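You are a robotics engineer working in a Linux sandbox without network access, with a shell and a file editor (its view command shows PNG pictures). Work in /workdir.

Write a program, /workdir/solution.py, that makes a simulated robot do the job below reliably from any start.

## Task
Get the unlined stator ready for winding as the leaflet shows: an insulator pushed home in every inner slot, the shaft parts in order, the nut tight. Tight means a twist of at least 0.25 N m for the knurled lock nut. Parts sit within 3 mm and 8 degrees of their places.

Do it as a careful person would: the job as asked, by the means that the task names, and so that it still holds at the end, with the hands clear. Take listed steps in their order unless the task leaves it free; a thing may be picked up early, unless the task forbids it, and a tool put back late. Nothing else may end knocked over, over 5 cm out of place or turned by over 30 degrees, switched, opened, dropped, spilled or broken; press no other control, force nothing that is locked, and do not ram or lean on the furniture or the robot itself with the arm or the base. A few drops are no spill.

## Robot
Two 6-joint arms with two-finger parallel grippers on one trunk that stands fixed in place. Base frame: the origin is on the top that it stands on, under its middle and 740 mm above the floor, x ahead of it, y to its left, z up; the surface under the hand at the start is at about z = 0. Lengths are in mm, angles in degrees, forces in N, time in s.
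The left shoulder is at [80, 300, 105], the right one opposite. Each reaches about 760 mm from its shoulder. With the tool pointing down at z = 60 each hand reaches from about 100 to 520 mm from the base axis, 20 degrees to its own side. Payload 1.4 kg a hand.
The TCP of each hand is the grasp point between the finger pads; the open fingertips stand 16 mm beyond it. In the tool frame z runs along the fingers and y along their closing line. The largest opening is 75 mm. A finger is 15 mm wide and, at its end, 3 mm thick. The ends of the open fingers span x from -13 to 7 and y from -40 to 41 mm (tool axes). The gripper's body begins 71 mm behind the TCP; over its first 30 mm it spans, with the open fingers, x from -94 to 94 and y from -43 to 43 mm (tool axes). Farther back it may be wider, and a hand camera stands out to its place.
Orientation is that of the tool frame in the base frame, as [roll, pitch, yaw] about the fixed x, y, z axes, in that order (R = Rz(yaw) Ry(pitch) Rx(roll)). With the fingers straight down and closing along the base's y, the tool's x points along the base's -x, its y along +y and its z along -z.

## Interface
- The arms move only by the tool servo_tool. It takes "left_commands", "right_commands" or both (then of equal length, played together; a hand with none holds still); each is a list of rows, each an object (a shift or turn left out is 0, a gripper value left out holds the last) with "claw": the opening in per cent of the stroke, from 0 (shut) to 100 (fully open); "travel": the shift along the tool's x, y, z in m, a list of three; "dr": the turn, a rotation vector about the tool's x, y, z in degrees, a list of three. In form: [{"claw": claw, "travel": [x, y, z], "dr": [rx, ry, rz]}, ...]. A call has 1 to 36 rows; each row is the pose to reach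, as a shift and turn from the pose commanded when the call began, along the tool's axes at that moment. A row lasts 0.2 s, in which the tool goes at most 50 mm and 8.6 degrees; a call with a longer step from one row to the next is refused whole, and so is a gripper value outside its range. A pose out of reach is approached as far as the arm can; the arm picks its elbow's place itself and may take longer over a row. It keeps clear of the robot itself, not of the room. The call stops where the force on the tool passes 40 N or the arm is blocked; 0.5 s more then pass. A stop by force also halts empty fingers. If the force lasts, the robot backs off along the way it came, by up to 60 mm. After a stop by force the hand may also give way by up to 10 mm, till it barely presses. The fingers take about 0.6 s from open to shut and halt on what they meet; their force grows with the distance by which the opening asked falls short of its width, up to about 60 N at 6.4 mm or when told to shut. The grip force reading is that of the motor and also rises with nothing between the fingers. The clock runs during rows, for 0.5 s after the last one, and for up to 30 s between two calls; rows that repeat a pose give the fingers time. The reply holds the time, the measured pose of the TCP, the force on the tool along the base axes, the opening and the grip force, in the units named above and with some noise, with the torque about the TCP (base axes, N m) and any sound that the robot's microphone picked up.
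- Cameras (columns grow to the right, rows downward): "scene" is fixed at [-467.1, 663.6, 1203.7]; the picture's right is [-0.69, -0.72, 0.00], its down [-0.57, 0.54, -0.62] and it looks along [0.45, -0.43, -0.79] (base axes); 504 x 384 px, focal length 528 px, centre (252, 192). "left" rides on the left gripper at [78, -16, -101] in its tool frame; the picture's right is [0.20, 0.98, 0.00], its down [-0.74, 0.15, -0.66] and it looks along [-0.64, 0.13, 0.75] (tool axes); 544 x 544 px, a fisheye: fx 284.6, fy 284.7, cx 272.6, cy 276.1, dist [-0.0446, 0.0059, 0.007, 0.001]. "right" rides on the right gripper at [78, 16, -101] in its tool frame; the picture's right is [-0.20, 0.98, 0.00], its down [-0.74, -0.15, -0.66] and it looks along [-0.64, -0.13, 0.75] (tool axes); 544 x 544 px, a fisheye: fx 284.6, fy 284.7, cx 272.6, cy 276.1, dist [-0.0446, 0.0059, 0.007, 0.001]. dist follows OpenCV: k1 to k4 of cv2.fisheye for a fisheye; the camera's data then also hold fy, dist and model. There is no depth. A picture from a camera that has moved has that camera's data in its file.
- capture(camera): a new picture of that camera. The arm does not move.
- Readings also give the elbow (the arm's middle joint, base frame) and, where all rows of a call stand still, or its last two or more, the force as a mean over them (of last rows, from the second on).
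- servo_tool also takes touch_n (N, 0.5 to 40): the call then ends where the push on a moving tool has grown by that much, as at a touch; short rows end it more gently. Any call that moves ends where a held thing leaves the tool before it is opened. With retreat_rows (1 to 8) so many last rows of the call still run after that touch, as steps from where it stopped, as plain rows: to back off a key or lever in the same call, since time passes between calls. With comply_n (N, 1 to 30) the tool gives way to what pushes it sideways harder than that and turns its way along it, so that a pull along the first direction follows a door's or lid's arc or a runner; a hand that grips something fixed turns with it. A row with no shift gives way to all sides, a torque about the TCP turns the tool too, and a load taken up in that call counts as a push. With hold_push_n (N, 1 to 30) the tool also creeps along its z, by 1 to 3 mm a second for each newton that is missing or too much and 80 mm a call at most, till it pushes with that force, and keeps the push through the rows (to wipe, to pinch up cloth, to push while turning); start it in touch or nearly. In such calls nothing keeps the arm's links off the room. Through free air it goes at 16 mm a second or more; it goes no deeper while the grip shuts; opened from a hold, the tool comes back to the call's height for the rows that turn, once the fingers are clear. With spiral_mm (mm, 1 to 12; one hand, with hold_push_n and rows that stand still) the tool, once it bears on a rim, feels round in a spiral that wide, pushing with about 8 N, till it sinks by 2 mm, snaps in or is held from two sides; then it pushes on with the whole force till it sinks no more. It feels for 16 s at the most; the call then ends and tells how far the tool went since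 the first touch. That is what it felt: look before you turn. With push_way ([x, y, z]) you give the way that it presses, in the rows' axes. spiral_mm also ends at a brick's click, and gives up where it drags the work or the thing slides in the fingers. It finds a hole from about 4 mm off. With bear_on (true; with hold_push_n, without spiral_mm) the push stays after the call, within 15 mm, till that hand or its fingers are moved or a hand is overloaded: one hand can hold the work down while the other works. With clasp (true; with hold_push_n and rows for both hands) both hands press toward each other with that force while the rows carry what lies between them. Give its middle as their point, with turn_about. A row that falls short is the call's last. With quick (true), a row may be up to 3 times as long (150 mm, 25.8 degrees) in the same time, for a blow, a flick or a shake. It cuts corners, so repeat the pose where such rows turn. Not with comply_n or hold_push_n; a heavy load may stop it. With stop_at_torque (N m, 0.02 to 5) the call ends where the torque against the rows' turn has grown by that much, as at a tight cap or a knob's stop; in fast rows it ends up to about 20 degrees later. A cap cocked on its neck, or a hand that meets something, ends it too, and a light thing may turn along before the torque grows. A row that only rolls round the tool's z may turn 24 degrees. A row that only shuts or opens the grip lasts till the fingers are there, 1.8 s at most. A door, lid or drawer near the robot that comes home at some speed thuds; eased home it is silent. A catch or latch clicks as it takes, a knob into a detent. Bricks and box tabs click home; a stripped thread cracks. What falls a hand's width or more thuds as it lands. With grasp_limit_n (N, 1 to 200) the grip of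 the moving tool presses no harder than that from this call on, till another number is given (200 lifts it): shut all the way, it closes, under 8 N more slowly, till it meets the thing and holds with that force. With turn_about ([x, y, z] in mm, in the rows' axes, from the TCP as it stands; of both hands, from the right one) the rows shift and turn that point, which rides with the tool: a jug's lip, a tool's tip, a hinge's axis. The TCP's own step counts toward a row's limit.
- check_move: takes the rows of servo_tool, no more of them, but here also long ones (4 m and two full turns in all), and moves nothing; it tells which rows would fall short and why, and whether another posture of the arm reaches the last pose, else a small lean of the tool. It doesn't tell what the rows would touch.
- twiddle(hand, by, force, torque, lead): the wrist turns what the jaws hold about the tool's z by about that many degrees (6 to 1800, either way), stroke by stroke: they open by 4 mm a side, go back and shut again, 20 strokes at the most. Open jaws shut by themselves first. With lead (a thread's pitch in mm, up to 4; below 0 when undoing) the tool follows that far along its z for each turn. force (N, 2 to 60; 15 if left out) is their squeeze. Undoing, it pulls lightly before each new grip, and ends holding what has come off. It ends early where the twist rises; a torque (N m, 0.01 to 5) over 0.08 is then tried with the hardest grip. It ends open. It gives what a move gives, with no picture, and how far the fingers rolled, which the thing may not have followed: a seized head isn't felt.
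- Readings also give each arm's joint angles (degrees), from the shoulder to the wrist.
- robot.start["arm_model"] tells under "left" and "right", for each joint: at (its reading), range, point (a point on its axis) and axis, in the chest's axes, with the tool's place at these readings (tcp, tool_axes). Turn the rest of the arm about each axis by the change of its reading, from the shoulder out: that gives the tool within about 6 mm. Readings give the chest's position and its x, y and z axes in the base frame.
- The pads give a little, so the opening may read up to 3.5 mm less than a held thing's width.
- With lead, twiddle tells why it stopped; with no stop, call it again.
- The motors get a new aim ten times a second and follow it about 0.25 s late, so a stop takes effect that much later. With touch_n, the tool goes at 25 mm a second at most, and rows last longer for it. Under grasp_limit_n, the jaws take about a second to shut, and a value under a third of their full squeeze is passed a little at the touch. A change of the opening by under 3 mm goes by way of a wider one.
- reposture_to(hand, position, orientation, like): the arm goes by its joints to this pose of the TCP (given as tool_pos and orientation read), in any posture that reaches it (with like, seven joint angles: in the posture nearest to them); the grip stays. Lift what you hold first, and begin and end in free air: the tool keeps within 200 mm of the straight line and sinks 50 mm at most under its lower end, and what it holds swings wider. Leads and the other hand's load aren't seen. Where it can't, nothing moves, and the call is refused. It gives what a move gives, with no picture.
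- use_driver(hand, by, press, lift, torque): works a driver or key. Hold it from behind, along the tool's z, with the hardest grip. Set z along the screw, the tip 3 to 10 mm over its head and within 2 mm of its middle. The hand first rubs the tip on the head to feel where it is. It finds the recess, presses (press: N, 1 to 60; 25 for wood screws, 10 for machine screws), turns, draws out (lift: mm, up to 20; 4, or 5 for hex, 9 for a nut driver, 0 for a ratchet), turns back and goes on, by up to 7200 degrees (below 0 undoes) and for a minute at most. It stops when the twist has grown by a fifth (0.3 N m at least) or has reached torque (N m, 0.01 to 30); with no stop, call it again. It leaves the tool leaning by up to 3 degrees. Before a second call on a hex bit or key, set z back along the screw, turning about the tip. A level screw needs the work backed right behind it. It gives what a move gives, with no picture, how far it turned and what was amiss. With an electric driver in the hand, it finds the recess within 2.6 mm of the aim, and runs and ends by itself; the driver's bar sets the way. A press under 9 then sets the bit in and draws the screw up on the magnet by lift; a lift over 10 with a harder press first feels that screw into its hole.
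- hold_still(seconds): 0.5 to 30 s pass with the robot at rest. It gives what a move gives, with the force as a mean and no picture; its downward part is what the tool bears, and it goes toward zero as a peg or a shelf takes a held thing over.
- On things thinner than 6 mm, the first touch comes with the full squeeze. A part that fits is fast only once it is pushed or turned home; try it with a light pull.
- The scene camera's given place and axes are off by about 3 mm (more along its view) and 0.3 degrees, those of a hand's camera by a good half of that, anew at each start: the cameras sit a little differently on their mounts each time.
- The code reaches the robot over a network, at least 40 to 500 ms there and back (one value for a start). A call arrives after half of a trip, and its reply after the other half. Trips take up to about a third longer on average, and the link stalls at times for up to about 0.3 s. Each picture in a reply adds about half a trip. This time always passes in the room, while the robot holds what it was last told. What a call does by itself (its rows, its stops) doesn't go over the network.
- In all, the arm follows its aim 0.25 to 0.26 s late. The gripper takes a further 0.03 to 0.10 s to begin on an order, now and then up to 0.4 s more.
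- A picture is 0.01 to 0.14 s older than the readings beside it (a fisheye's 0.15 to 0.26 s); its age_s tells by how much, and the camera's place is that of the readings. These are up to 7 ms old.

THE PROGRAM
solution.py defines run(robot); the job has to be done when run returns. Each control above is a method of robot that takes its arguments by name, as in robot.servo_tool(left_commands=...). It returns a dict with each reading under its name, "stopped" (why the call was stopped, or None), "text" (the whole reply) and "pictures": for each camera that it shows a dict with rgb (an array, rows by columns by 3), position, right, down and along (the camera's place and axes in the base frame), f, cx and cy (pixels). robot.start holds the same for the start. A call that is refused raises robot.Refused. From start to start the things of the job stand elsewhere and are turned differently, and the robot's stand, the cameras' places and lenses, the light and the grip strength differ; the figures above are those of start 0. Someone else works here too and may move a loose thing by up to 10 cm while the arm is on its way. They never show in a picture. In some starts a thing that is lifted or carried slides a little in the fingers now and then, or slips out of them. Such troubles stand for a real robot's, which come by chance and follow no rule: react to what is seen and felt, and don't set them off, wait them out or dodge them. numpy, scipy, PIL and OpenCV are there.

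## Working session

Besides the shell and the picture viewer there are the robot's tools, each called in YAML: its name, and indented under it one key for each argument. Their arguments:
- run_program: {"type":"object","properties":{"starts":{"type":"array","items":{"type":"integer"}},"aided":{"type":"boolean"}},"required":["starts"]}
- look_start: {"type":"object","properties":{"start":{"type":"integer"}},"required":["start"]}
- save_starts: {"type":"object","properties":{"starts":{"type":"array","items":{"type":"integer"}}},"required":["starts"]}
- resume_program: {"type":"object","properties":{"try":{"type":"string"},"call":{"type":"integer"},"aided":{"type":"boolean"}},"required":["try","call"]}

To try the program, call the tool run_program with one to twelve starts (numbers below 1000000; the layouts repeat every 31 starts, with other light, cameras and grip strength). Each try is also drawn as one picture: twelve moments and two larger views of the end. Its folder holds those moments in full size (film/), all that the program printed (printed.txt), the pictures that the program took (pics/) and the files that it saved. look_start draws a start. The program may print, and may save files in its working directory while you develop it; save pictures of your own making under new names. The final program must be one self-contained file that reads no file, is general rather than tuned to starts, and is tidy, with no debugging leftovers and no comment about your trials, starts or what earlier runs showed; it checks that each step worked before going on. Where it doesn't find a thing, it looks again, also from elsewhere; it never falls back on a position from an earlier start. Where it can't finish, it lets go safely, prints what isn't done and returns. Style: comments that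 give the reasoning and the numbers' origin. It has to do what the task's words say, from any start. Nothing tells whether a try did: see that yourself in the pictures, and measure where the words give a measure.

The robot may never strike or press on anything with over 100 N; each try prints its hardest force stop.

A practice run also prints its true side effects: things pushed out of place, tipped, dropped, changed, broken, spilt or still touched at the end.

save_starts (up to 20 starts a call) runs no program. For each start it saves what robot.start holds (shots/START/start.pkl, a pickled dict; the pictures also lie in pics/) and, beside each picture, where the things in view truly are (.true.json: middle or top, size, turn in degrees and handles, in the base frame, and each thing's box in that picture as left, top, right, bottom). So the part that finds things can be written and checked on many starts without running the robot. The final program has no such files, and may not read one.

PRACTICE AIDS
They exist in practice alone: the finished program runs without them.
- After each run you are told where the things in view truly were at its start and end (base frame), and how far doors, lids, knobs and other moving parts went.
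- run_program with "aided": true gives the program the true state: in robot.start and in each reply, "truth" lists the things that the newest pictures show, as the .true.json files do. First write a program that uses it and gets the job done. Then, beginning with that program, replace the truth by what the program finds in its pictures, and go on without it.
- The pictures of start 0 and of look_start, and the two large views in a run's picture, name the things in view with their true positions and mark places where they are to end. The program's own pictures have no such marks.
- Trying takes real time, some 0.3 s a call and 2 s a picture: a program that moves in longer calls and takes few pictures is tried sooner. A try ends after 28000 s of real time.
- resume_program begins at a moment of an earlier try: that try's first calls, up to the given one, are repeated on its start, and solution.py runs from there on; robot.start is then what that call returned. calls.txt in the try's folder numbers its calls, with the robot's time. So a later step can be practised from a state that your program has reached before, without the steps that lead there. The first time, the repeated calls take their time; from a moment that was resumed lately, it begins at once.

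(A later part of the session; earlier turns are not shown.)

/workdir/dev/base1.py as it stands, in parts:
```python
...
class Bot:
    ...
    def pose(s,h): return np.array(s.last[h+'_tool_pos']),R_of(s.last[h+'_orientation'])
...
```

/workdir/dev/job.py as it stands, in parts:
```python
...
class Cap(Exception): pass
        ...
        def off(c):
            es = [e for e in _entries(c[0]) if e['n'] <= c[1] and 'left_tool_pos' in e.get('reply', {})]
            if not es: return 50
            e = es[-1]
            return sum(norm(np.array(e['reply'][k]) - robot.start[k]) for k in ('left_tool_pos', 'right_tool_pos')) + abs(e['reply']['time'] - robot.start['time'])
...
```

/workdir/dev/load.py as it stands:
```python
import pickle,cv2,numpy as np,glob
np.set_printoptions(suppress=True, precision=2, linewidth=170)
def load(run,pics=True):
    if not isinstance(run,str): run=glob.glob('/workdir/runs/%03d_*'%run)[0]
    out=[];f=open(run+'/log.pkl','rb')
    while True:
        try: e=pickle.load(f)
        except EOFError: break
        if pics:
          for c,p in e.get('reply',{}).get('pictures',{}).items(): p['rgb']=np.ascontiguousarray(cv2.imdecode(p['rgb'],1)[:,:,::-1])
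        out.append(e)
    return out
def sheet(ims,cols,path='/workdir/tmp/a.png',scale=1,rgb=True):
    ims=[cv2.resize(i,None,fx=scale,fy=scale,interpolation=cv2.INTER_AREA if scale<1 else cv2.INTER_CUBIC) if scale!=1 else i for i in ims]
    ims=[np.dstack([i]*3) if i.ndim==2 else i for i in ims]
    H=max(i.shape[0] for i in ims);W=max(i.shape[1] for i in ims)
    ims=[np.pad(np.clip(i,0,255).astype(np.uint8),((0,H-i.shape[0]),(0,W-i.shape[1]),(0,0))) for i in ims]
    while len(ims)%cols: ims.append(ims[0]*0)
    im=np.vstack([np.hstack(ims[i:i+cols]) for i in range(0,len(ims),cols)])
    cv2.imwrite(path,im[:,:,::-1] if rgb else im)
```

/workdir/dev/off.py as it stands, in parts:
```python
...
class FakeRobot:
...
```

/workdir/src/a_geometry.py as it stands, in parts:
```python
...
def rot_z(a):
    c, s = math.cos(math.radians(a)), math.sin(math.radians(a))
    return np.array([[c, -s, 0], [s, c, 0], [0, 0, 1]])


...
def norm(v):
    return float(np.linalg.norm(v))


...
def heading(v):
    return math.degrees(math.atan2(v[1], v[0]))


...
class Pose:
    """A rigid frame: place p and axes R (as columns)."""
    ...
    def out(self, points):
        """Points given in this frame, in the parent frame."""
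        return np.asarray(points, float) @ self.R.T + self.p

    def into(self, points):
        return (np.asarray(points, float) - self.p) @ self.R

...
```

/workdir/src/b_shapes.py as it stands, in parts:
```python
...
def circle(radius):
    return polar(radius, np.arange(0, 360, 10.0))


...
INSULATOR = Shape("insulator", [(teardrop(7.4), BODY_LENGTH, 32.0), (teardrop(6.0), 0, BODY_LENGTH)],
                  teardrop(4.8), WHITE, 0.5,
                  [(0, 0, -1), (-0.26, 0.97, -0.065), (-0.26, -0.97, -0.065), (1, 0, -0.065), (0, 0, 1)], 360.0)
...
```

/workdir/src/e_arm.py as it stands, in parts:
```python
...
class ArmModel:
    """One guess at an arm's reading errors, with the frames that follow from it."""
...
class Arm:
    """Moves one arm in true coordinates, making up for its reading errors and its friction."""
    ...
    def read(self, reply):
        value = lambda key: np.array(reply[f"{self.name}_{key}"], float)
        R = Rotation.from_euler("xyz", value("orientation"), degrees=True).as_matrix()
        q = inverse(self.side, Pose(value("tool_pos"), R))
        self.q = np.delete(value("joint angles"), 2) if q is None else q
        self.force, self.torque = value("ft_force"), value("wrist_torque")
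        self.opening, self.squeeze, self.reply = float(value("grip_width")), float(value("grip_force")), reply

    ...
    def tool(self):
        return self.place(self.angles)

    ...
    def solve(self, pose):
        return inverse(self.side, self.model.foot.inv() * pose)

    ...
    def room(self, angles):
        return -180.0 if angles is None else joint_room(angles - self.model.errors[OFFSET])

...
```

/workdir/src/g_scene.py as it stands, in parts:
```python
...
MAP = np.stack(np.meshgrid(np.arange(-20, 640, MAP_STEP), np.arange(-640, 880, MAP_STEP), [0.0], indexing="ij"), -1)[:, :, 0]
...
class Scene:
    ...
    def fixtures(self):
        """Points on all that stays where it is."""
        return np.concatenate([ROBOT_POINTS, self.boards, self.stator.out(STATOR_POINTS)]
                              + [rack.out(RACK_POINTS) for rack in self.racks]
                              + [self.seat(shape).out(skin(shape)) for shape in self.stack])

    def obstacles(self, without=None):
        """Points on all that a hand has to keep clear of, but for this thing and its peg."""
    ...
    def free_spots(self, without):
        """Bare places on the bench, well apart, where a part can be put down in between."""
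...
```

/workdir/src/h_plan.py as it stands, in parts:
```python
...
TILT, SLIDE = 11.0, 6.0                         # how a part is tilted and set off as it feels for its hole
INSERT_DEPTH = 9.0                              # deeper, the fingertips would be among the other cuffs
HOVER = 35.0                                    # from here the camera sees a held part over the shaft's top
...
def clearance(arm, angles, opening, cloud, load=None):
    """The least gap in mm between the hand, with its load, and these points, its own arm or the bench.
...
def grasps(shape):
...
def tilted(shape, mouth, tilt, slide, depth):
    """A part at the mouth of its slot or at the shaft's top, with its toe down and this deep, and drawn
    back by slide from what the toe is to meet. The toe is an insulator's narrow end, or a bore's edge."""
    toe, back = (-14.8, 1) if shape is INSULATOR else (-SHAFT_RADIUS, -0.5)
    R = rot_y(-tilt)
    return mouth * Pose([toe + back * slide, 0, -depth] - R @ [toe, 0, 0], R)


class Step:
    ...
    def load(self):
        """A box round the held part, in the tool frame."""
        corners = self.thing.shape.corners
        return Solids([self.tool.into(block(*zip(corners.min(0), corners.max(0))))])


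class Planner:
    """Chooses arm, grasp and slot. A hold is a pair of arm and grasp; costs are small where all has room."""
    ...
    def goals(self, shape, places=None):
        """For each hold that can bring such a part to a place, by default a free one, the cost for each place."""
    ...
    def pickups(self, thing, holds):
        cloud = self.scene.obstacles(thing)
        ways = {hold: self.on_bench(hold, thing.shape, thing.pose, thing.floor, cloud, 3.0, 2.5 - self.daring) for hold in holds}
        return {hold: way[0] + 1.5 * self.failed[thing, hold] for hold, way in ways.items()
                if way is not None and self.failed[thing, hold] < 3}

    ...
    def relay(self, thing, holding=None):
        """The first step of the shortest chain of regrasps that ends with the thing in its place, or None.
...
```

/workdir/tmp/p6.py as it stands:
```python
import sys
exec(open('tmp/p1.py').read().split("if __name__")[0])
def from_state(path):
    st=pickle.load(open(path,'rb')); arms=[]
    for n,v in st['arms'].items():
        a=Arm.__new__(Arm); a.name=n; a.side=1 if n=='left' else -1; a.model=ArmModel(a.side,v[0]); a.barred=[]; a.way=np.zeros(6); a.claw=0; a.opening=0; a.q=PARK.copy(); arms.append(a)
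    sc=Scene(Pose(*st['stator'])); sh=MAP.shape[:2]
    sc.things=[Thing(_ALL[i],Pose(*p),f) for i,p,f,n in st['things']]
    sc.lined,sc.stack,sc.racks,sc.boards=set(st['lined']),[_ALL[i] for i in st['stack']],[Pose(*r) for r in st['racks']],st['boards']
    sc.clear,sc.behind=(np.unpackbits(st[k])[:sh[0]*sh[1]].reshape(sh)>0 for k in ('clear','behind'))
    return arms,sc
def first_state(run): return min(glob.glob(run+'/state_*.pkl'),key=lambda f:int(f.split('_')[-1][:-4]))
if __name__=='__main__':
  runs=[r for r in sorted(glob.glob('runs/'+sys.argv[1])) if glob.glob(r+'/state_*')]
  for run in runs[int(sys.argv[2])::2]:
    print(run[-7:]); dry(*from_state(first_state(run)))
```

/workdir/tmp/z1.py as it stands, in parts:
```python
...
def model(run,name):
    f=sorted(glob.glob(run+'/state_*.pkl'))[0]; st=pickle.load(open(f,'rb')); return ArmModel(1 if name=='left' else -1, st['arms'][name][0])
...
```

View /workdir/tmp/a.png

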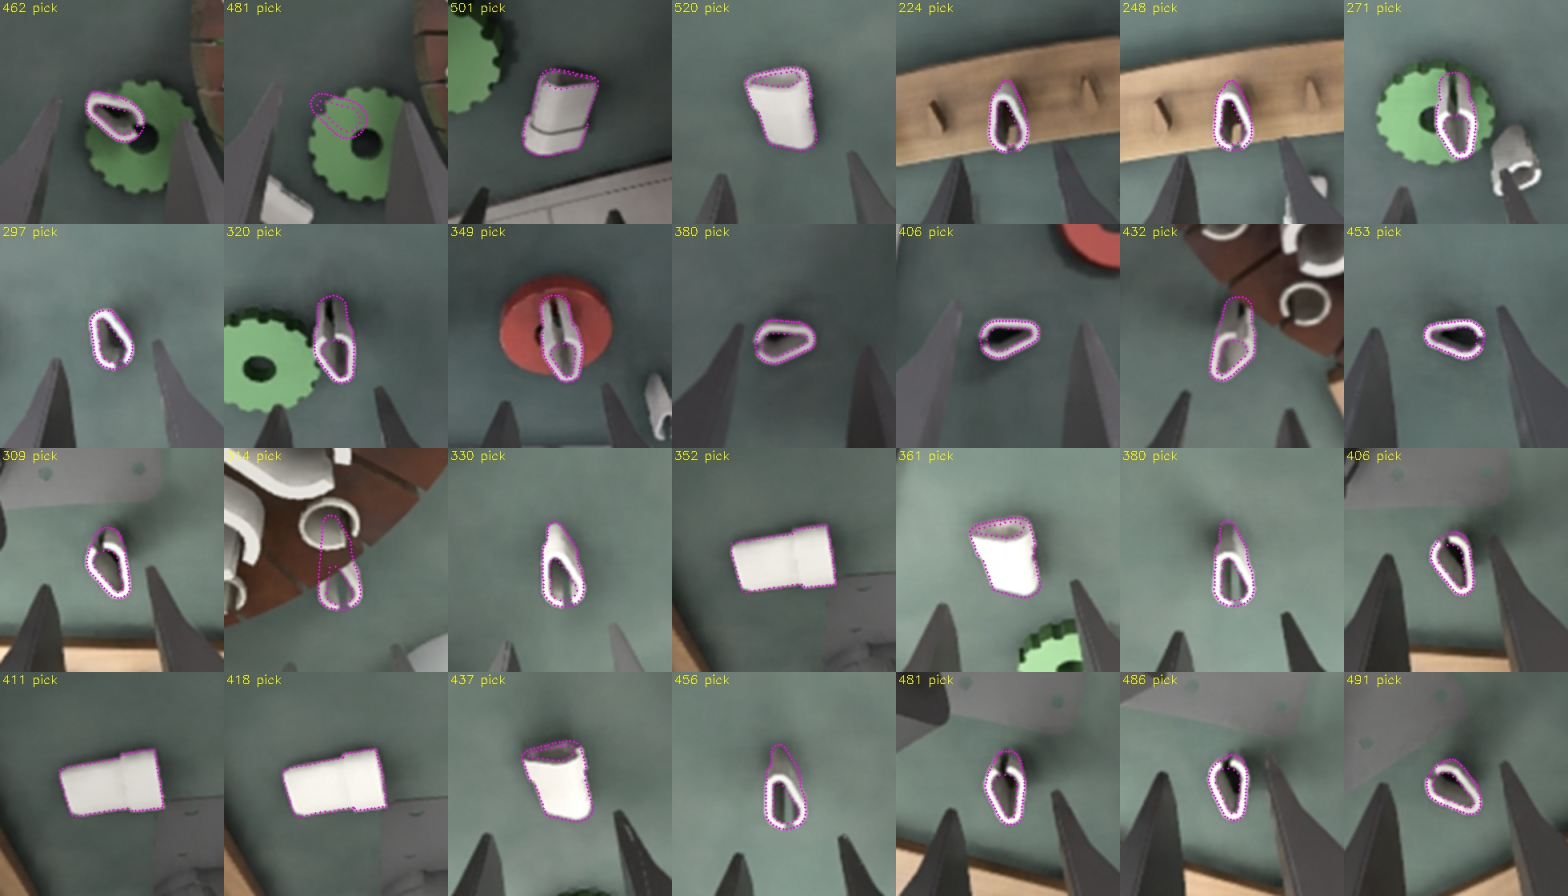

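```bash
cd /workdir; export OMP_NUM_THREADS=1; cat > tmp/g1.py <<'E'
import sys,re
exec(open('dev/off.py').read())
np.set_printoptions(suppress=True, precision=1, linewidth=200)
for d in sorted(glob.glob('/workdir/runs/027*'))+sorted(glob.glob('/workdir/runs/024*')):
    txt=open(d+'/printed.txt').read()
    steps=[(int(m[1]),m[2],m[3],int(m[4]),int(m[5]),m[6]) for m in re.finditer(r'STEP n=(\d+) t=\d+ insulator \[.*?\] (\w+) (\w+) yaw (-?\d+) lean (-?\d+) -> (.*)',txt)]
    L=[e for e in load(d,False) if 'reply' in e]; N={e['n']:e for e in L}
    st=pickle.load(open(min(glob.glob(d+'/state_*.pkl'),key=lambda f:int(f.split('_')[-1][:-4])),'rb'))
    for i,(n,up,arm,yaw,lean,tg) in enumerate(steps):
        if up!='up' or not 40<abs(yaw)<140: continue
        end=steps[i+1][0] if i+1<len(steps) else n+60
        g=[k for k in range(n,end) if k in N and N[k]['args'].get('grasp_limit_n')]
        if not g: continue
        g=g[0]
        rb=FakeRobot(); rb.start=N[g-1]['reply']; a=Arm(rb,arm); a.model=ArmModel(a.side,st['arms'][arm][0]); tool=a.tool
        T=[t for k in range(g-1,n-1,-1) if k in N for t in N[k]['reply'].get('truth') or [] if 'insul' in t['name'] and norm(t['centre']-tool.p)<25]
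        if not T: continue
        t=T[0]; P=Pose(t['centre'],rot_z(t['yaw']))*Pose(-INSULATOR.middle)
        wide=tool.into(P.out([0,0,27])); nar=tool.into(P.out([-11.9,0,27]))
        ws=[N[k]['reply'].get(arm+'_grip_width') for k in range(g,min(g+16,end)) if k in N]
        ws=[w for w in ws if w is not None]
        print(d[-7:],n,arm[0],yaw,lean,'wide',wide,'narrow',nar,ws[:8], 'F',N[g]['reply'][arm+'_grip_force'])
E
python3 tmp/g1.py
```

```text
start32 408 r -90 33 wide [-1.3  5.6 11.5] narrow [-1.3 -6.3 11.5] [22.0, 22.0, 22.0, 22.0, 22.0, 22.0, 22.0, 22.0] F 21.6
start32 439 l -90 0 wide [-3.   4.7 10.2] narrow [-2.7 -7.2 10.2] [22.3, 22.2, 22.2, 22.2, 22.2, 22.2, 22.2, 37.1] F 21.5
start38 323 r -69 33 wide [-2.6  5.2 12. ] narrow [ 0.5 -6.1 14.1] [22.0, 22.0, 22.0, 22.0, 22.0, 22.0, 22.0, 22.0] F 21.4
start38 439 l -109 0 wide [-1.5  4.4 11.3] narrow [-5.8 -6.7 11.3] [22.0, 21.9, 21.9, 21.9, 21.9, 21.9, 36.9] F 20.4
start40 330 l -69 24 wide [-7.   3.1  8.6] narrow [-3.3 -8.  10.3] [22.5, 22.2, 22.2, 22.2, 22.2, 22.2, 22.2, 22.2] F 7.0
start40 584 l 70 33 wide [-2.  -3.6 11.7] narrow [ 1.3  7.7 13.8] [22.1, 22.1, 22.1, 22.1, 22.1, 22.1, 22.1, 22.1] F 25.9
start40 647 l -69 33 wide [-0.3  4.1 12.4] narrow [ 3.2 -7.1 14.6] [21.7, 21.7, 21.7, 8.1, 0.1, 4.6, 74.4, 74.4] F 20.8
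start40 714 l -69 33 wide [-4.3  3.3 10.6] narrow [-1.  -7.9 12.7] [26.3, 22.1, 22.1, 22.1, 22.1, 22.1, 22.1, 21.6] F 0.1
start40 798 l 70 24 wide [-6.9 -5.6  8.9] narrow [-3.3  5.6 10.5] [25.5, 22.4, 22.4, 22.4, 22.4, 22.4, 22.4, 22.4] F 0.1
start41 375 l 70 24 wide [-4.6 -5.8 10.8] narrow [-0.9  5.4 12.5] [22.1, 22.1, 22.1, 22.1, 22.1, 22.1, 22.1, 22.1] F 21.9
start41 401 l 70 33 wide [-3.6 -3.3 11.8] narrow [-0.5  8.  13.9] [22.7, 22.2, 22.2, 22.2, 22.2, 22.2, 22.2, 22.2] F 10.0
start41 446 r -69 33 wide [-1.8  6.  10.5] narrow [ 1.4 -5.3 12.6] [21.8, 21.8, 21.8, 21.8, 21.8, 21.8, 21.8, 21.8] F 21.8
start45 292 l -69 24 wide [-2.3  3.4 10.9] narrow [ 1.4 -7.7 12.6] [22.2, 22.2, 21.9, 21.9, 21.9, 21.9, 21.9, 21.9] F 21.8
start45 320 l 90 33 wide [-2.6 -5.8 12.1] narrow [-2.5  6.1 12.1] [21.9, 21.8, 21.8, 21.8, 21.8, 21.8, 21.8, 21.8] F 21.4
start48 408 l 70 33 wide [-3.5 -2.9 10.6] narrow [-0.   8.3 12.8] [21.9, 21.9, 21.9, 21.9, 21.8, 21.8, 21.8, 21.8] F 7.2
start48 435 l -69 24 wide [-4.6  4.1 10.1] narrow [-1.1 -7.1 11.7] [23.5, 22.0, 22.0, 22.0, 22.0, 22.0, 22.0, 22.0] F 0.1
start48 459 l -69 24 wide [-4.   4.  10.7] narrow [-0.3 -7.2 12.4] [21.3, 1.0, 37.0, 37.0, 75.2, 75.2, 75.1] F 0.1
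start50 274 l -69 33 wide [-3.9  3.3 10.8] narrow [-0.4 -7.8 13.1] [22.3, 22.3, 22.3, 22.3, 22.3, 22.3, 22.3, 22.3] F 24.1
start52 218 l -90 33 wide [-3.   4.6 10.9] narrow [-2.9 -7.3 11.1] [22.2, 22.2, 22.2, 22.2, 22.2, 22.2, 22.2, 22.2] F 21.1
start52 397 r 70 24 wide [-6.6 -2.4 10.3] narrow [-2.8  8.7 12. ] [23.3, 22.1, 22.1, 22.1, 22.1, 22.1, 22.1, 22.1] F 0.0
start52 425 l -69 24 wide [-6.1  5.6  9.6] narrow [-2.2 -5.5 11.4] [22.0, 22.0, 22.0, 22.0, 22.0, 22.0, 22.0, 22.0] F 21.9
start53 304 l -69 33 wide [-4.9  5.5 10.8] narrow [-1.4 -5.6 13.1] [22.3, 22.3, 22.3, 22.3, 22.3, 22.3, 22.3, 22.3] F 22.2
start53 331 l -90 33 wide [-4.6  4.7 10.5] narrow [-4.6 -7.2 10.5] [22.1, 22.1, 22.1, 22.1, 22.1, 22.1, 22.1, 22.1] F 21.7
start53 361 l 90 33 wide [-3.6 -4.1 10.5] narrow [-3.8  7.8 10.3] [22.1, 22.0, 22.0, 22.0, 22.0, 22.0, 22.0, 30.2] F 22.3
start56 376 l -69 33 wide [-1.9  5.6 11.9] narrow [ 1.6 -5.5 14.2] [22.0, 22.0, 22.0, 22.0, 22.0, 22.0, 22.0, 29.0] F 22.2
start56 399 l 90 33 wide [-3.7 -5.2 10.2] narrow [-3.7  6.7 10.1] [22.0, 22.0, 22.0, 22.0, 22.0, 22.0, 22.0, 22.0] F 24.7
start56 490 l 70 33 wide [-3.8 -6.1  8.8] narrow [-0.6  5.1 10.8] [22.0, 22.0, 2.4, 0.0, 4.2, 74.9, 74.9, 74.9] F 22.0
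start60 458 r -69 33 wide [-5.8  4.3  9.6] narrow [-2.5 -7.  11.7] [22.4, 22.1, 22.1, 22.1, 22.1, 22.1, 22.1, 22.1] F 11.5
_start0 303 l -69 24 wide [-5.   4.2  9. ] narrow [-1.  -6.9 10.9] [22.7, 21.9, 21.9, 21.9, 21.9, 21.9, 21.9, 21.9] F 6.5
start12 221 r -69 24 wide [-5.   3.9 11. ] narrow [-1.6 -7.4 12.5] [22.2, 22.2, 22.2, 22.2, 22.2, 22.2, 22.1, 22.1] F 21.0Traceback (most recent call last):
  File "/workdir/tmp/g1.py", line 8, in <module>
    st=pickle.load(open(min(glob.glob(d+'/state_*.pkl'),key=lambda f:int(f.split('_')[-1][:-4])),'rb'))
                        ~~~^^^^^^^^^^^^^^^^^^^^^^^^^^^^^^^^^^^^^^^^^^^^^^^^^^^^^^^^^^^^^^^^^^^^^
ValueError: min() iterable argument is empty
```

```bash
cd /workdir; export OMP_NUM_THREADS=1; cat > tmp/q1.py <<'E'
exec(open('tmp/p6.py').read().split("if __name__=='__main__':\n  runs")[0])
def last_state(run): return max(glob.glob(run+'/state_*.pkl'),key=lambda f:int(f.split('_')[-1][:-4]))
def gd(g):
    R=g.tool.R; return '%d/%d'%(heading(-R[:,0]),round(math.degrees(math.acos(-R[2,2]))))
def draw(sc,path='tmp/a.png',extra=(),k=1.0):
    im=cv2.resize((sc.clear[::-1,::-1]*60+40).astype(np.uint8),None,fx=4*k,fy=4*k,interpolation=cv2.INTER_NEAREST); im=np.dstack([im]*3)
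    P=lambda p:(int((MAP[0,-1,1]-p[1]+2)*k),int((MAP[-1,0,0]-p[0]+2)*k))
    for p in sc.obstacles(): cv2.circle(im,P(p),1,(int(min(255,p[2])),150,int(max(0,255-2*p[2]))),-1)
    for p in extra: cv2.circle(im,P(p),5,(255,255,255),1)
    cv2.imwrite(path,im)
E
cat > tmp/q2.py <<'E'
exec(open('tmp/q1.py').read())
f=last_state('runs/027_start41'); print(f, sorted(glob.glob('runs/027_start41/state*'))[-6:])
arms,sc=from_state(f); pl=Planner(sc,arms); print(sc.stator.p,sc.lined,[a.name for a in arms])
G=pl.goals(INSULATOR)
print({(h[0].name[0],gd(h[1])):list(c) for h,c in G.items()})
for t in sc.things:
    if t.shape is INSULATOR:
        print(t.middle,t.pose.R[2,2],heading(t.pose.R[:,2]),t.pose.R[2])
        holds=list(itertools.product(arms,grasps(INSULATOR)))
        print(' pick',[(h[0].name[0],gd(h[1]),round(c,1)) for h,c in pl.pickups(t,holds).items()])
        sp=sc.free_spots(t); print(np.array(sp)[:,:2].tolist())
        t0=time.time(); print(pl.relay(t),time.time()-t0)
draw(sc,extra=sp)
E
python3 tmp/q2.py; tail -12 runs/027_start41/printed.txt | cut -c1-200
```

```text
runs/027_start41/state_740.pkl ['runs/027_start41/state_429.pkl', 'runs/027_start41/state_446.pkl', 'runs/027_start41/state_476.pkl', 'runs/027_start41/state_564.pkl', 'runs/027_start41/state_652.pkl', 'runs/027_start41/state_740.pkl']
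[285.6  -10.92   0.  ] {0, 2, 3, 4, 5, 6, 7, 8, 9, 10, 11, 13} ['left', 'right']
{}
[ 292.35 -110.27    5.89] 0.06459034304387283 61.59507961713976 [0.26 0.96 0.06]
 pick []
[[120.0, 108.0], [156.0, 60.0], [124.0, -128.0], [444.0, 308.0], [340.0, 376.0], [496.0, 340.0], [412.0, 360.0], [380.0, -168.0], [320.0, -140.0], [468.0, -360.0], [412.0, -384.0]]
None 0.2156062126159668
[ 293.54 -216.2     5.89] 0.06459034304387283 -7.395079617139806 [ 0.26 -0.96  0.06]
 pick [('l', '-74/129', np.float64(1.5)), ('l', '-74/124', np.float64(2.2)), ('r', '-74/129', 1.1), ('r', '105/86', 0.5), ('r', '-74/111', 1.0), ('r', '105/66', 1.1), ('r', '-74/124', 1.3), ('r', '15/86', 1.5), ('r', '-164/86', 1.0), ('r', '-140/87', 1.6), ('r', '-127/87', 2.2)]
[[120.0, 108.0], [156.0, 60.0], [124.0, -128.0], [444.0, 308.0], [340.0, 376.0], [496.0, 340.0], [412.0, 360.0], [368.0, -168.0], [312.0, -192.0], [468.0, -360.0], [412.0, -384.0]]
None 21.951999187469482
    468 upright [-1.4 -0.1 -9.9 -1.1  0.6  0.4]
    469 down [ -0.7   0.2 -13.9  -0.9   0.3   0.4]
    475 pushed [-1.3  1.2 -1.2] 11.56 left -1.17
no insulator is within reach
    564 MISHAP no insulator is within reach
no insulator is within reach
    652 MISHAP no insulator is within reach
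no insulator is within reach
    740 MISHAP no insulator is within reach
no insulator is within reach
    828 MISHAP no insulator is within reach
END ['line 2 of the slots', 'push the insulators home', 'put on the red hub guard', 'put on the brass spacer', 'put on the green index plate', 'put on the black collar', 'put on the lock nut', 'tighte
```

View /workdir/tmp/a.png

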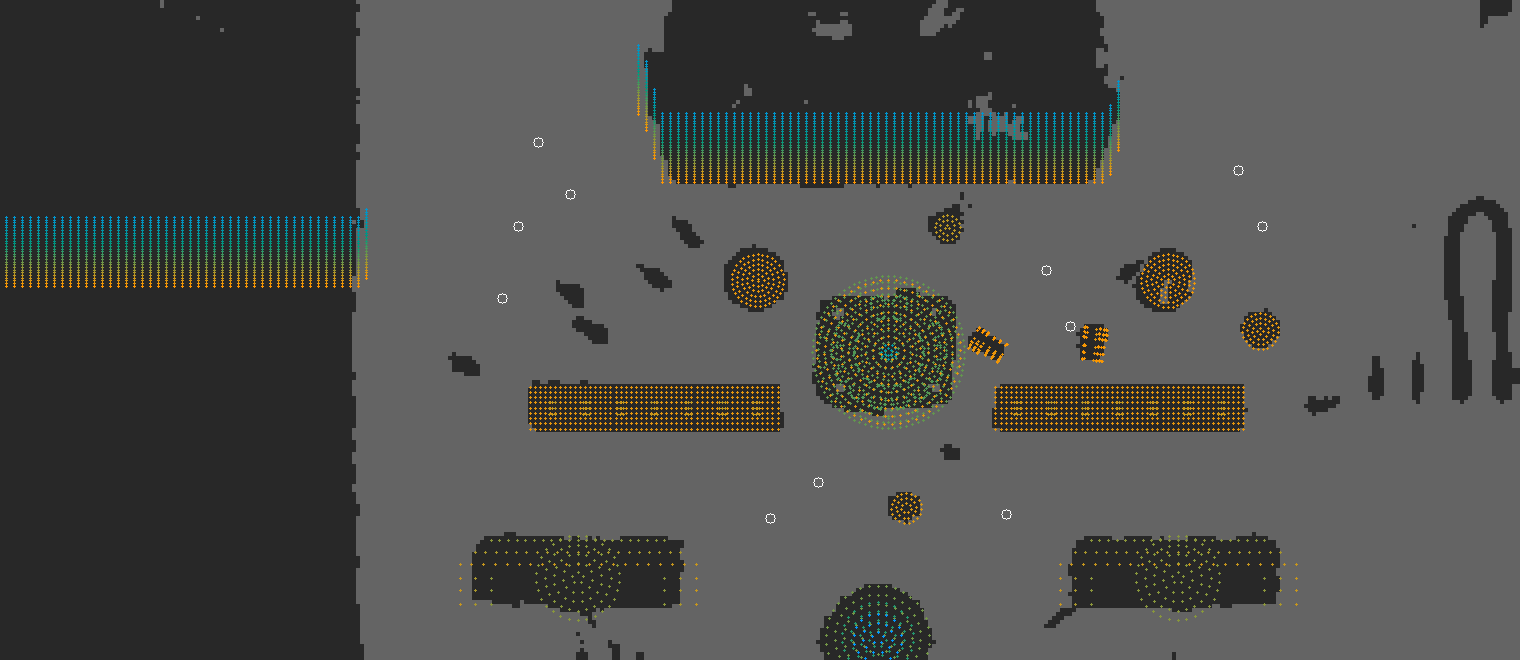

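```bash
cd /workdir; export OMP_NUM_THREADS=1; cat > tmp/q2.py <<'E'
exec(open('tmp/q1.py').read())
f=last_state('runs/027_start41')
arms,sc=from_state(f); pl=Planner(sc,arms); print(sc.stator.p,heading(sc.stator.R[:,0]))
pl.goals(INSULATOR); T=pl.tables[INSULATOR,sc.stator]
for k in range(14): print(k,[(h[0].name[0]+gd(h[1]),round(float(c[k]),1)) for h,c in T.items() if k in c][:12])
for a in arms:
  for g in grasps(INSULATOR)[:2]:
    for k in (0,1,12):
        slot=sc.slot(k); parts=[tilted(INSULATOR, slot, *way) for way in ((TILT, 0, 3), (0, 0, INSERT_DEPTH + 2), (TILT, SLIDE, -12), (0, 0, -HOVER))]
        qs=[a.solve(p*g.tool) for p in parts]
        print(a.name,gd(g),k,[(round(a.room(q)),round(clearance(a,q,22,sc.fixtures()))) for q in qs],qs[0])
    print(a.model.errors[:6])
E
python3 tmp/q2.py
```

```text
[285.6  -10.92   0.  ] 0.023701153338269654
0 [('r-69/33', 1.7)]
1 []
2 [('l0/12', 0.7), ('l0/24', 0.3), ('l0/33', 0.5), ('l180/34', 1.5)]
3 [('l180/34', 1.3), ('r70/24', 1.8), ('r70/33', 1.0)]
4 [('l180/34', 1.3), ('l70/24', 1.0), ('l70/33', 0.6)]
5 [('l180/34', 1.3)]
6 [('l13/12', 1.2), ('l13/24', 0.5), ('l13/33', 0.6), ('l180/34', 1.3), ('r0/12', 0.6), ('r0/24', 0.3), ('r0/33', 0.5), ('r13/24', 0.8), ('r13/33', 0.7), ('r180/34', 1.4)]
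7 [('l0/12', 0.8), ('l0/24', 0.3), ('l0/33', 0.5), ('l-13/12', 0.9), ('l-13/24', 0.4), ('l-13/33', 0.6), ('l180/34', 1.5), ('r-13/24', 1.0), ('r-13/33', 0.7), ('r180/34', 1.3)]
8 [('r180/34', 1.3), ('r70/33', 1.5)]
9 [('r180/34', 1.3), ('r-69/24', 1.6), ('r-69/33', 0.9)]
10 [('l-90/33', 2.2), ('l-69/33', 1.6), ('r13/33', 1.3), ('r180/34', 1.3)]
11 [('r0/12', 0.9), ('r0/24', 0.3), ('r0/33', 0.6), ('r-13/24', 1.6), ('r-13/33', 1.2), ('r180/34', 1.6)]
12 []
13 [('l70/33', 1.4)]
left 0/5 0 [(12, 9), (5, 10), (8, 18), (-8, 30)] [ 47.18  28.64  70.91  72.96 103.18  59.16]
left 0/5 1 [(5, 8), (7, 10), (2, 18), (-4, 30)] [ 46.51  27.06  73.09  79.09 105.3   84.92]Traceback (most recent call last):
  File "/workdir/tmp/q2.py", line 11, in <module>
    print(a.name,gd(g),k,[(round(a.room(q)),round(clearance(a,q,22,sc.fixtures()))) for q in qs],qs[0])
                                                  ~~~~~~~~~^^^^^^^^^^^^^^^^^^^^^^
  File "/workdir/src/h_plan.py", line 29, in clearance
    tool, body = arm.place(angles), hand(arm.side, round(opening))
                 ~~~~~~~~~^^^^^^^^
  File "/workdir/src/e_arm.py", line 96, in place
    return self.model.foot * forward(self.side, angles)
                             ~~~~~~~^^^^^^^^^^^^^^^^^^^
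  File "/workdir/src/a_geometry.py", line 125, in forward
    return chain(side, q)[0]
           ~~~~~^^^^^^^^^
  File "/workdir/src/a_geometry.py", line 111, in chain
    R1 = rot_z(-side * q[0])
                       ~^^^
TypeError: 'NoneType' object is not subscriptable
```

```bash
cd /workdir; export OMP_NUM_THREADS=1; cat > tmp/q2.py <<'E'
exec(open('tmp/q1.py').read())
f=last_state('runs/027_start41')
arms,sc=from_state(f); pl=Planner(sc,arms)
for a in arms:
  print(a.model.errors[:6])
  for g in [grasps(INSULATOR)[i] for i in (0,2,5,6)]:
    for k in (0,1,12,13):
        slot=sc.slot(k); parts=[tilted(INSULATOR, slot, *way) for way in ((TILT, 0, 3), (0, 0, INSERT_DEPTH + 2), (TILT, SLIDE, -12), (0, 0, -HOVER))]
        qs=[a.solve(p*g.tool) for p in parts]
        print(a.name,gd(g),k,[(round(a.room(q)),round(clearance(a,q,22,sc.fixtures()))) if q is not None else None for q in qs],qs[0],qs[3])
E
python3 tmp/q2.py
```

```text
[ 0.37  0.36  0.13 -3.47  1.48 -4.47]
left 0/5 0 [(12, 9), (5, 10), (8, 18), (-8, 30)] [ 47.18  28.64  70.91  72.96 103.18  59.16] [42.46 39.5  45.62 92.72 93.52 55.26]
left 0/5 1 [(5, 8), (7, 10), (2, 18), (-4, 30)] [ 46.51  27.06  73.09  79.09 105.3   84.92] [40.67 30.14 60.72 88.91 94.34 79.23]
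left 0/5 12 [(18, 8), (-1, 10), (14, 18), None] [50.57 30.79 68.05 66.1  92.63 11.75] None
left 0/5 13 [(16, 9), (2, 10), (12, 18), (-16, 30)] [48.63 29.99 69.11 68.44 98.63 34.88] [ 45.59  51.46  23.95 101.03  92.07  32.7 ]
left 0/0 0 [(8, 12), (0, 12), (4, 22), (-14, 32)] [45.28 31.58 66.37 76.86 98.7  57.75] [40.79 44.56 37.53 98.61 89.43 53.66]
left 0/0 1 [(5, 12), (6, 12), (2, 22), (-5, 32)] [ 44.21  27.49  72.46  79.32 100.3   82.69] [38.48 31.22 59.77 89.74 89.45 77.07]
left 0/0 12 [(10, 12), None, (4, 22), None] [50.14 37.01 57.87 74.94 91.53 11.51] None
left 0/0 13 [(9, 12), (-8, 11), (4, 22), None] [47.4  35.01 61.07 75.47 95.57 34.17] None
left 0/12 0 [(-3, 22), (-13, 10), (-8, 33), None] [41.09 40.07 53.91 87.3  88.61 53.96] None
left 0/12 1 [(4, 22), (4, 10), (0, 33), (-8, 29)] [38.87 29.59 70.64 80.72 88.47 77.46] [33.61 34.65 57.38 92.47 78.1  71.8 ]
left 0/12 12 [None, None, None, None] None None
left 0/12 13 [(-12, 22), None, None, None] [44.77 51.53 33.59 96.39 88.85 31.92] None
left 0/24 0 [(-16, 20), None, None, None] [ 37.49  51.67  36.78 100.68  79.5   49.56] None
left 0/24 1 [(1, 20), (-1, 9), (-3, 29), (-12, 26)] [34.01 33.06 68.38 83.28 77.12 72.14] [29.42 39.17 54.81 96.31 67.42 66.07]
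left 0/24 12 [None, None, None, None] None None
left 0/24 13 [None, None, None, None] None None
[-0.59  0.3   0.07 -4.04 -2.38 -3.43]
right 0/5 0 [(17, 9), (4, 10), (13, 18), (-11, 30)] [46.95 27.17 73.37 66.63 98.26 33.17] [43.97 44.53 36.83 94.89 91.97 31.04]
right 0/5 1 [(20, 8), (2, 10), (15, 18), (-17, 30)] [48.96 27.88 72.45 64.4  92.21 10.15] [ 48.    52.32  22.22 101.02  90.17   9.42]
right 0/5 12 [(7, 8), (8, 10), (3, 18), (-3, 30)] [ 44.65  24.37  77.01  77.21 105.27  82.95] [38.7  27.58 64.6  87.3  94.32 77.21]
right 0/5 13 [(13, 9), (6, 10), (9, 18), (-6, 30)] [ 45.41  25.89  74.99  71.07 102.94  57.31] [40.68 36.06 51.36 90.17 93.44 53.43]
right 0/0 0 [(11, 12), (-5, 11), (6, 22), None] [45.74 32.01 65.81 73.43 95.32 32.48] None
right 0/0 1 [(11, 12), (-10, 11), (6, 22), None] [48.58 33.75 63.12 72.78 91.25  9.92] None
right 0/0 12 [(6, 12), (7, 11), (3, 22), (-4, 32)] [ 42.3   24.97  76.16  77.66 100.26  80.7 ] [36.48 28.83 63.43 88.35 89.46 75.03]
right 0/0 13 [(9, 12), (2, 11), (5, 22), (-12, 32)] [43.5  28.86 70.53 75.01 98.53 55.91] [39.01 40.61 44.44 95.54 89.44 51.84]
right 0/12 0 [(-8, 22), None, (-17, 33), None] [43.17 46.62 42.53 92.26 88.89 30.27] None
right 0/12 1 [(-15, 22), None, None, None] [47.79 54.15 28.54 98.79 89.19  9.18] None
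right 0/12 12 [(4, 22), (4, 10), (1, 33), (-8, 29)] [36.88 27.48 73.8  79.58 88.49 75.42] [31.57 32.69 60.5  91.61 78.24 69.67]
right 0/12 13 [(-1, 22), (-11, 10), (-6, 33), None] [39.31 37.26 58.57 85.37 88.64 52.13] None
right 0/24 0 [None, None, None, None] None None
right 0/24 1 [None, None, None, None] None None
right 0/24 12 [(1, 20), (-1, 9), (-3, 29), (-12, 26)] [31.97 31.36 71.04 82.66 77.27 70.01] [27.37 37.62 57.42 95.98 67.78 63.85]
right 0/24 13 [(-14, 20), None, (-21, 29), None] [35.74 48.06 43.33 97.92 79.77 47.75] None
```

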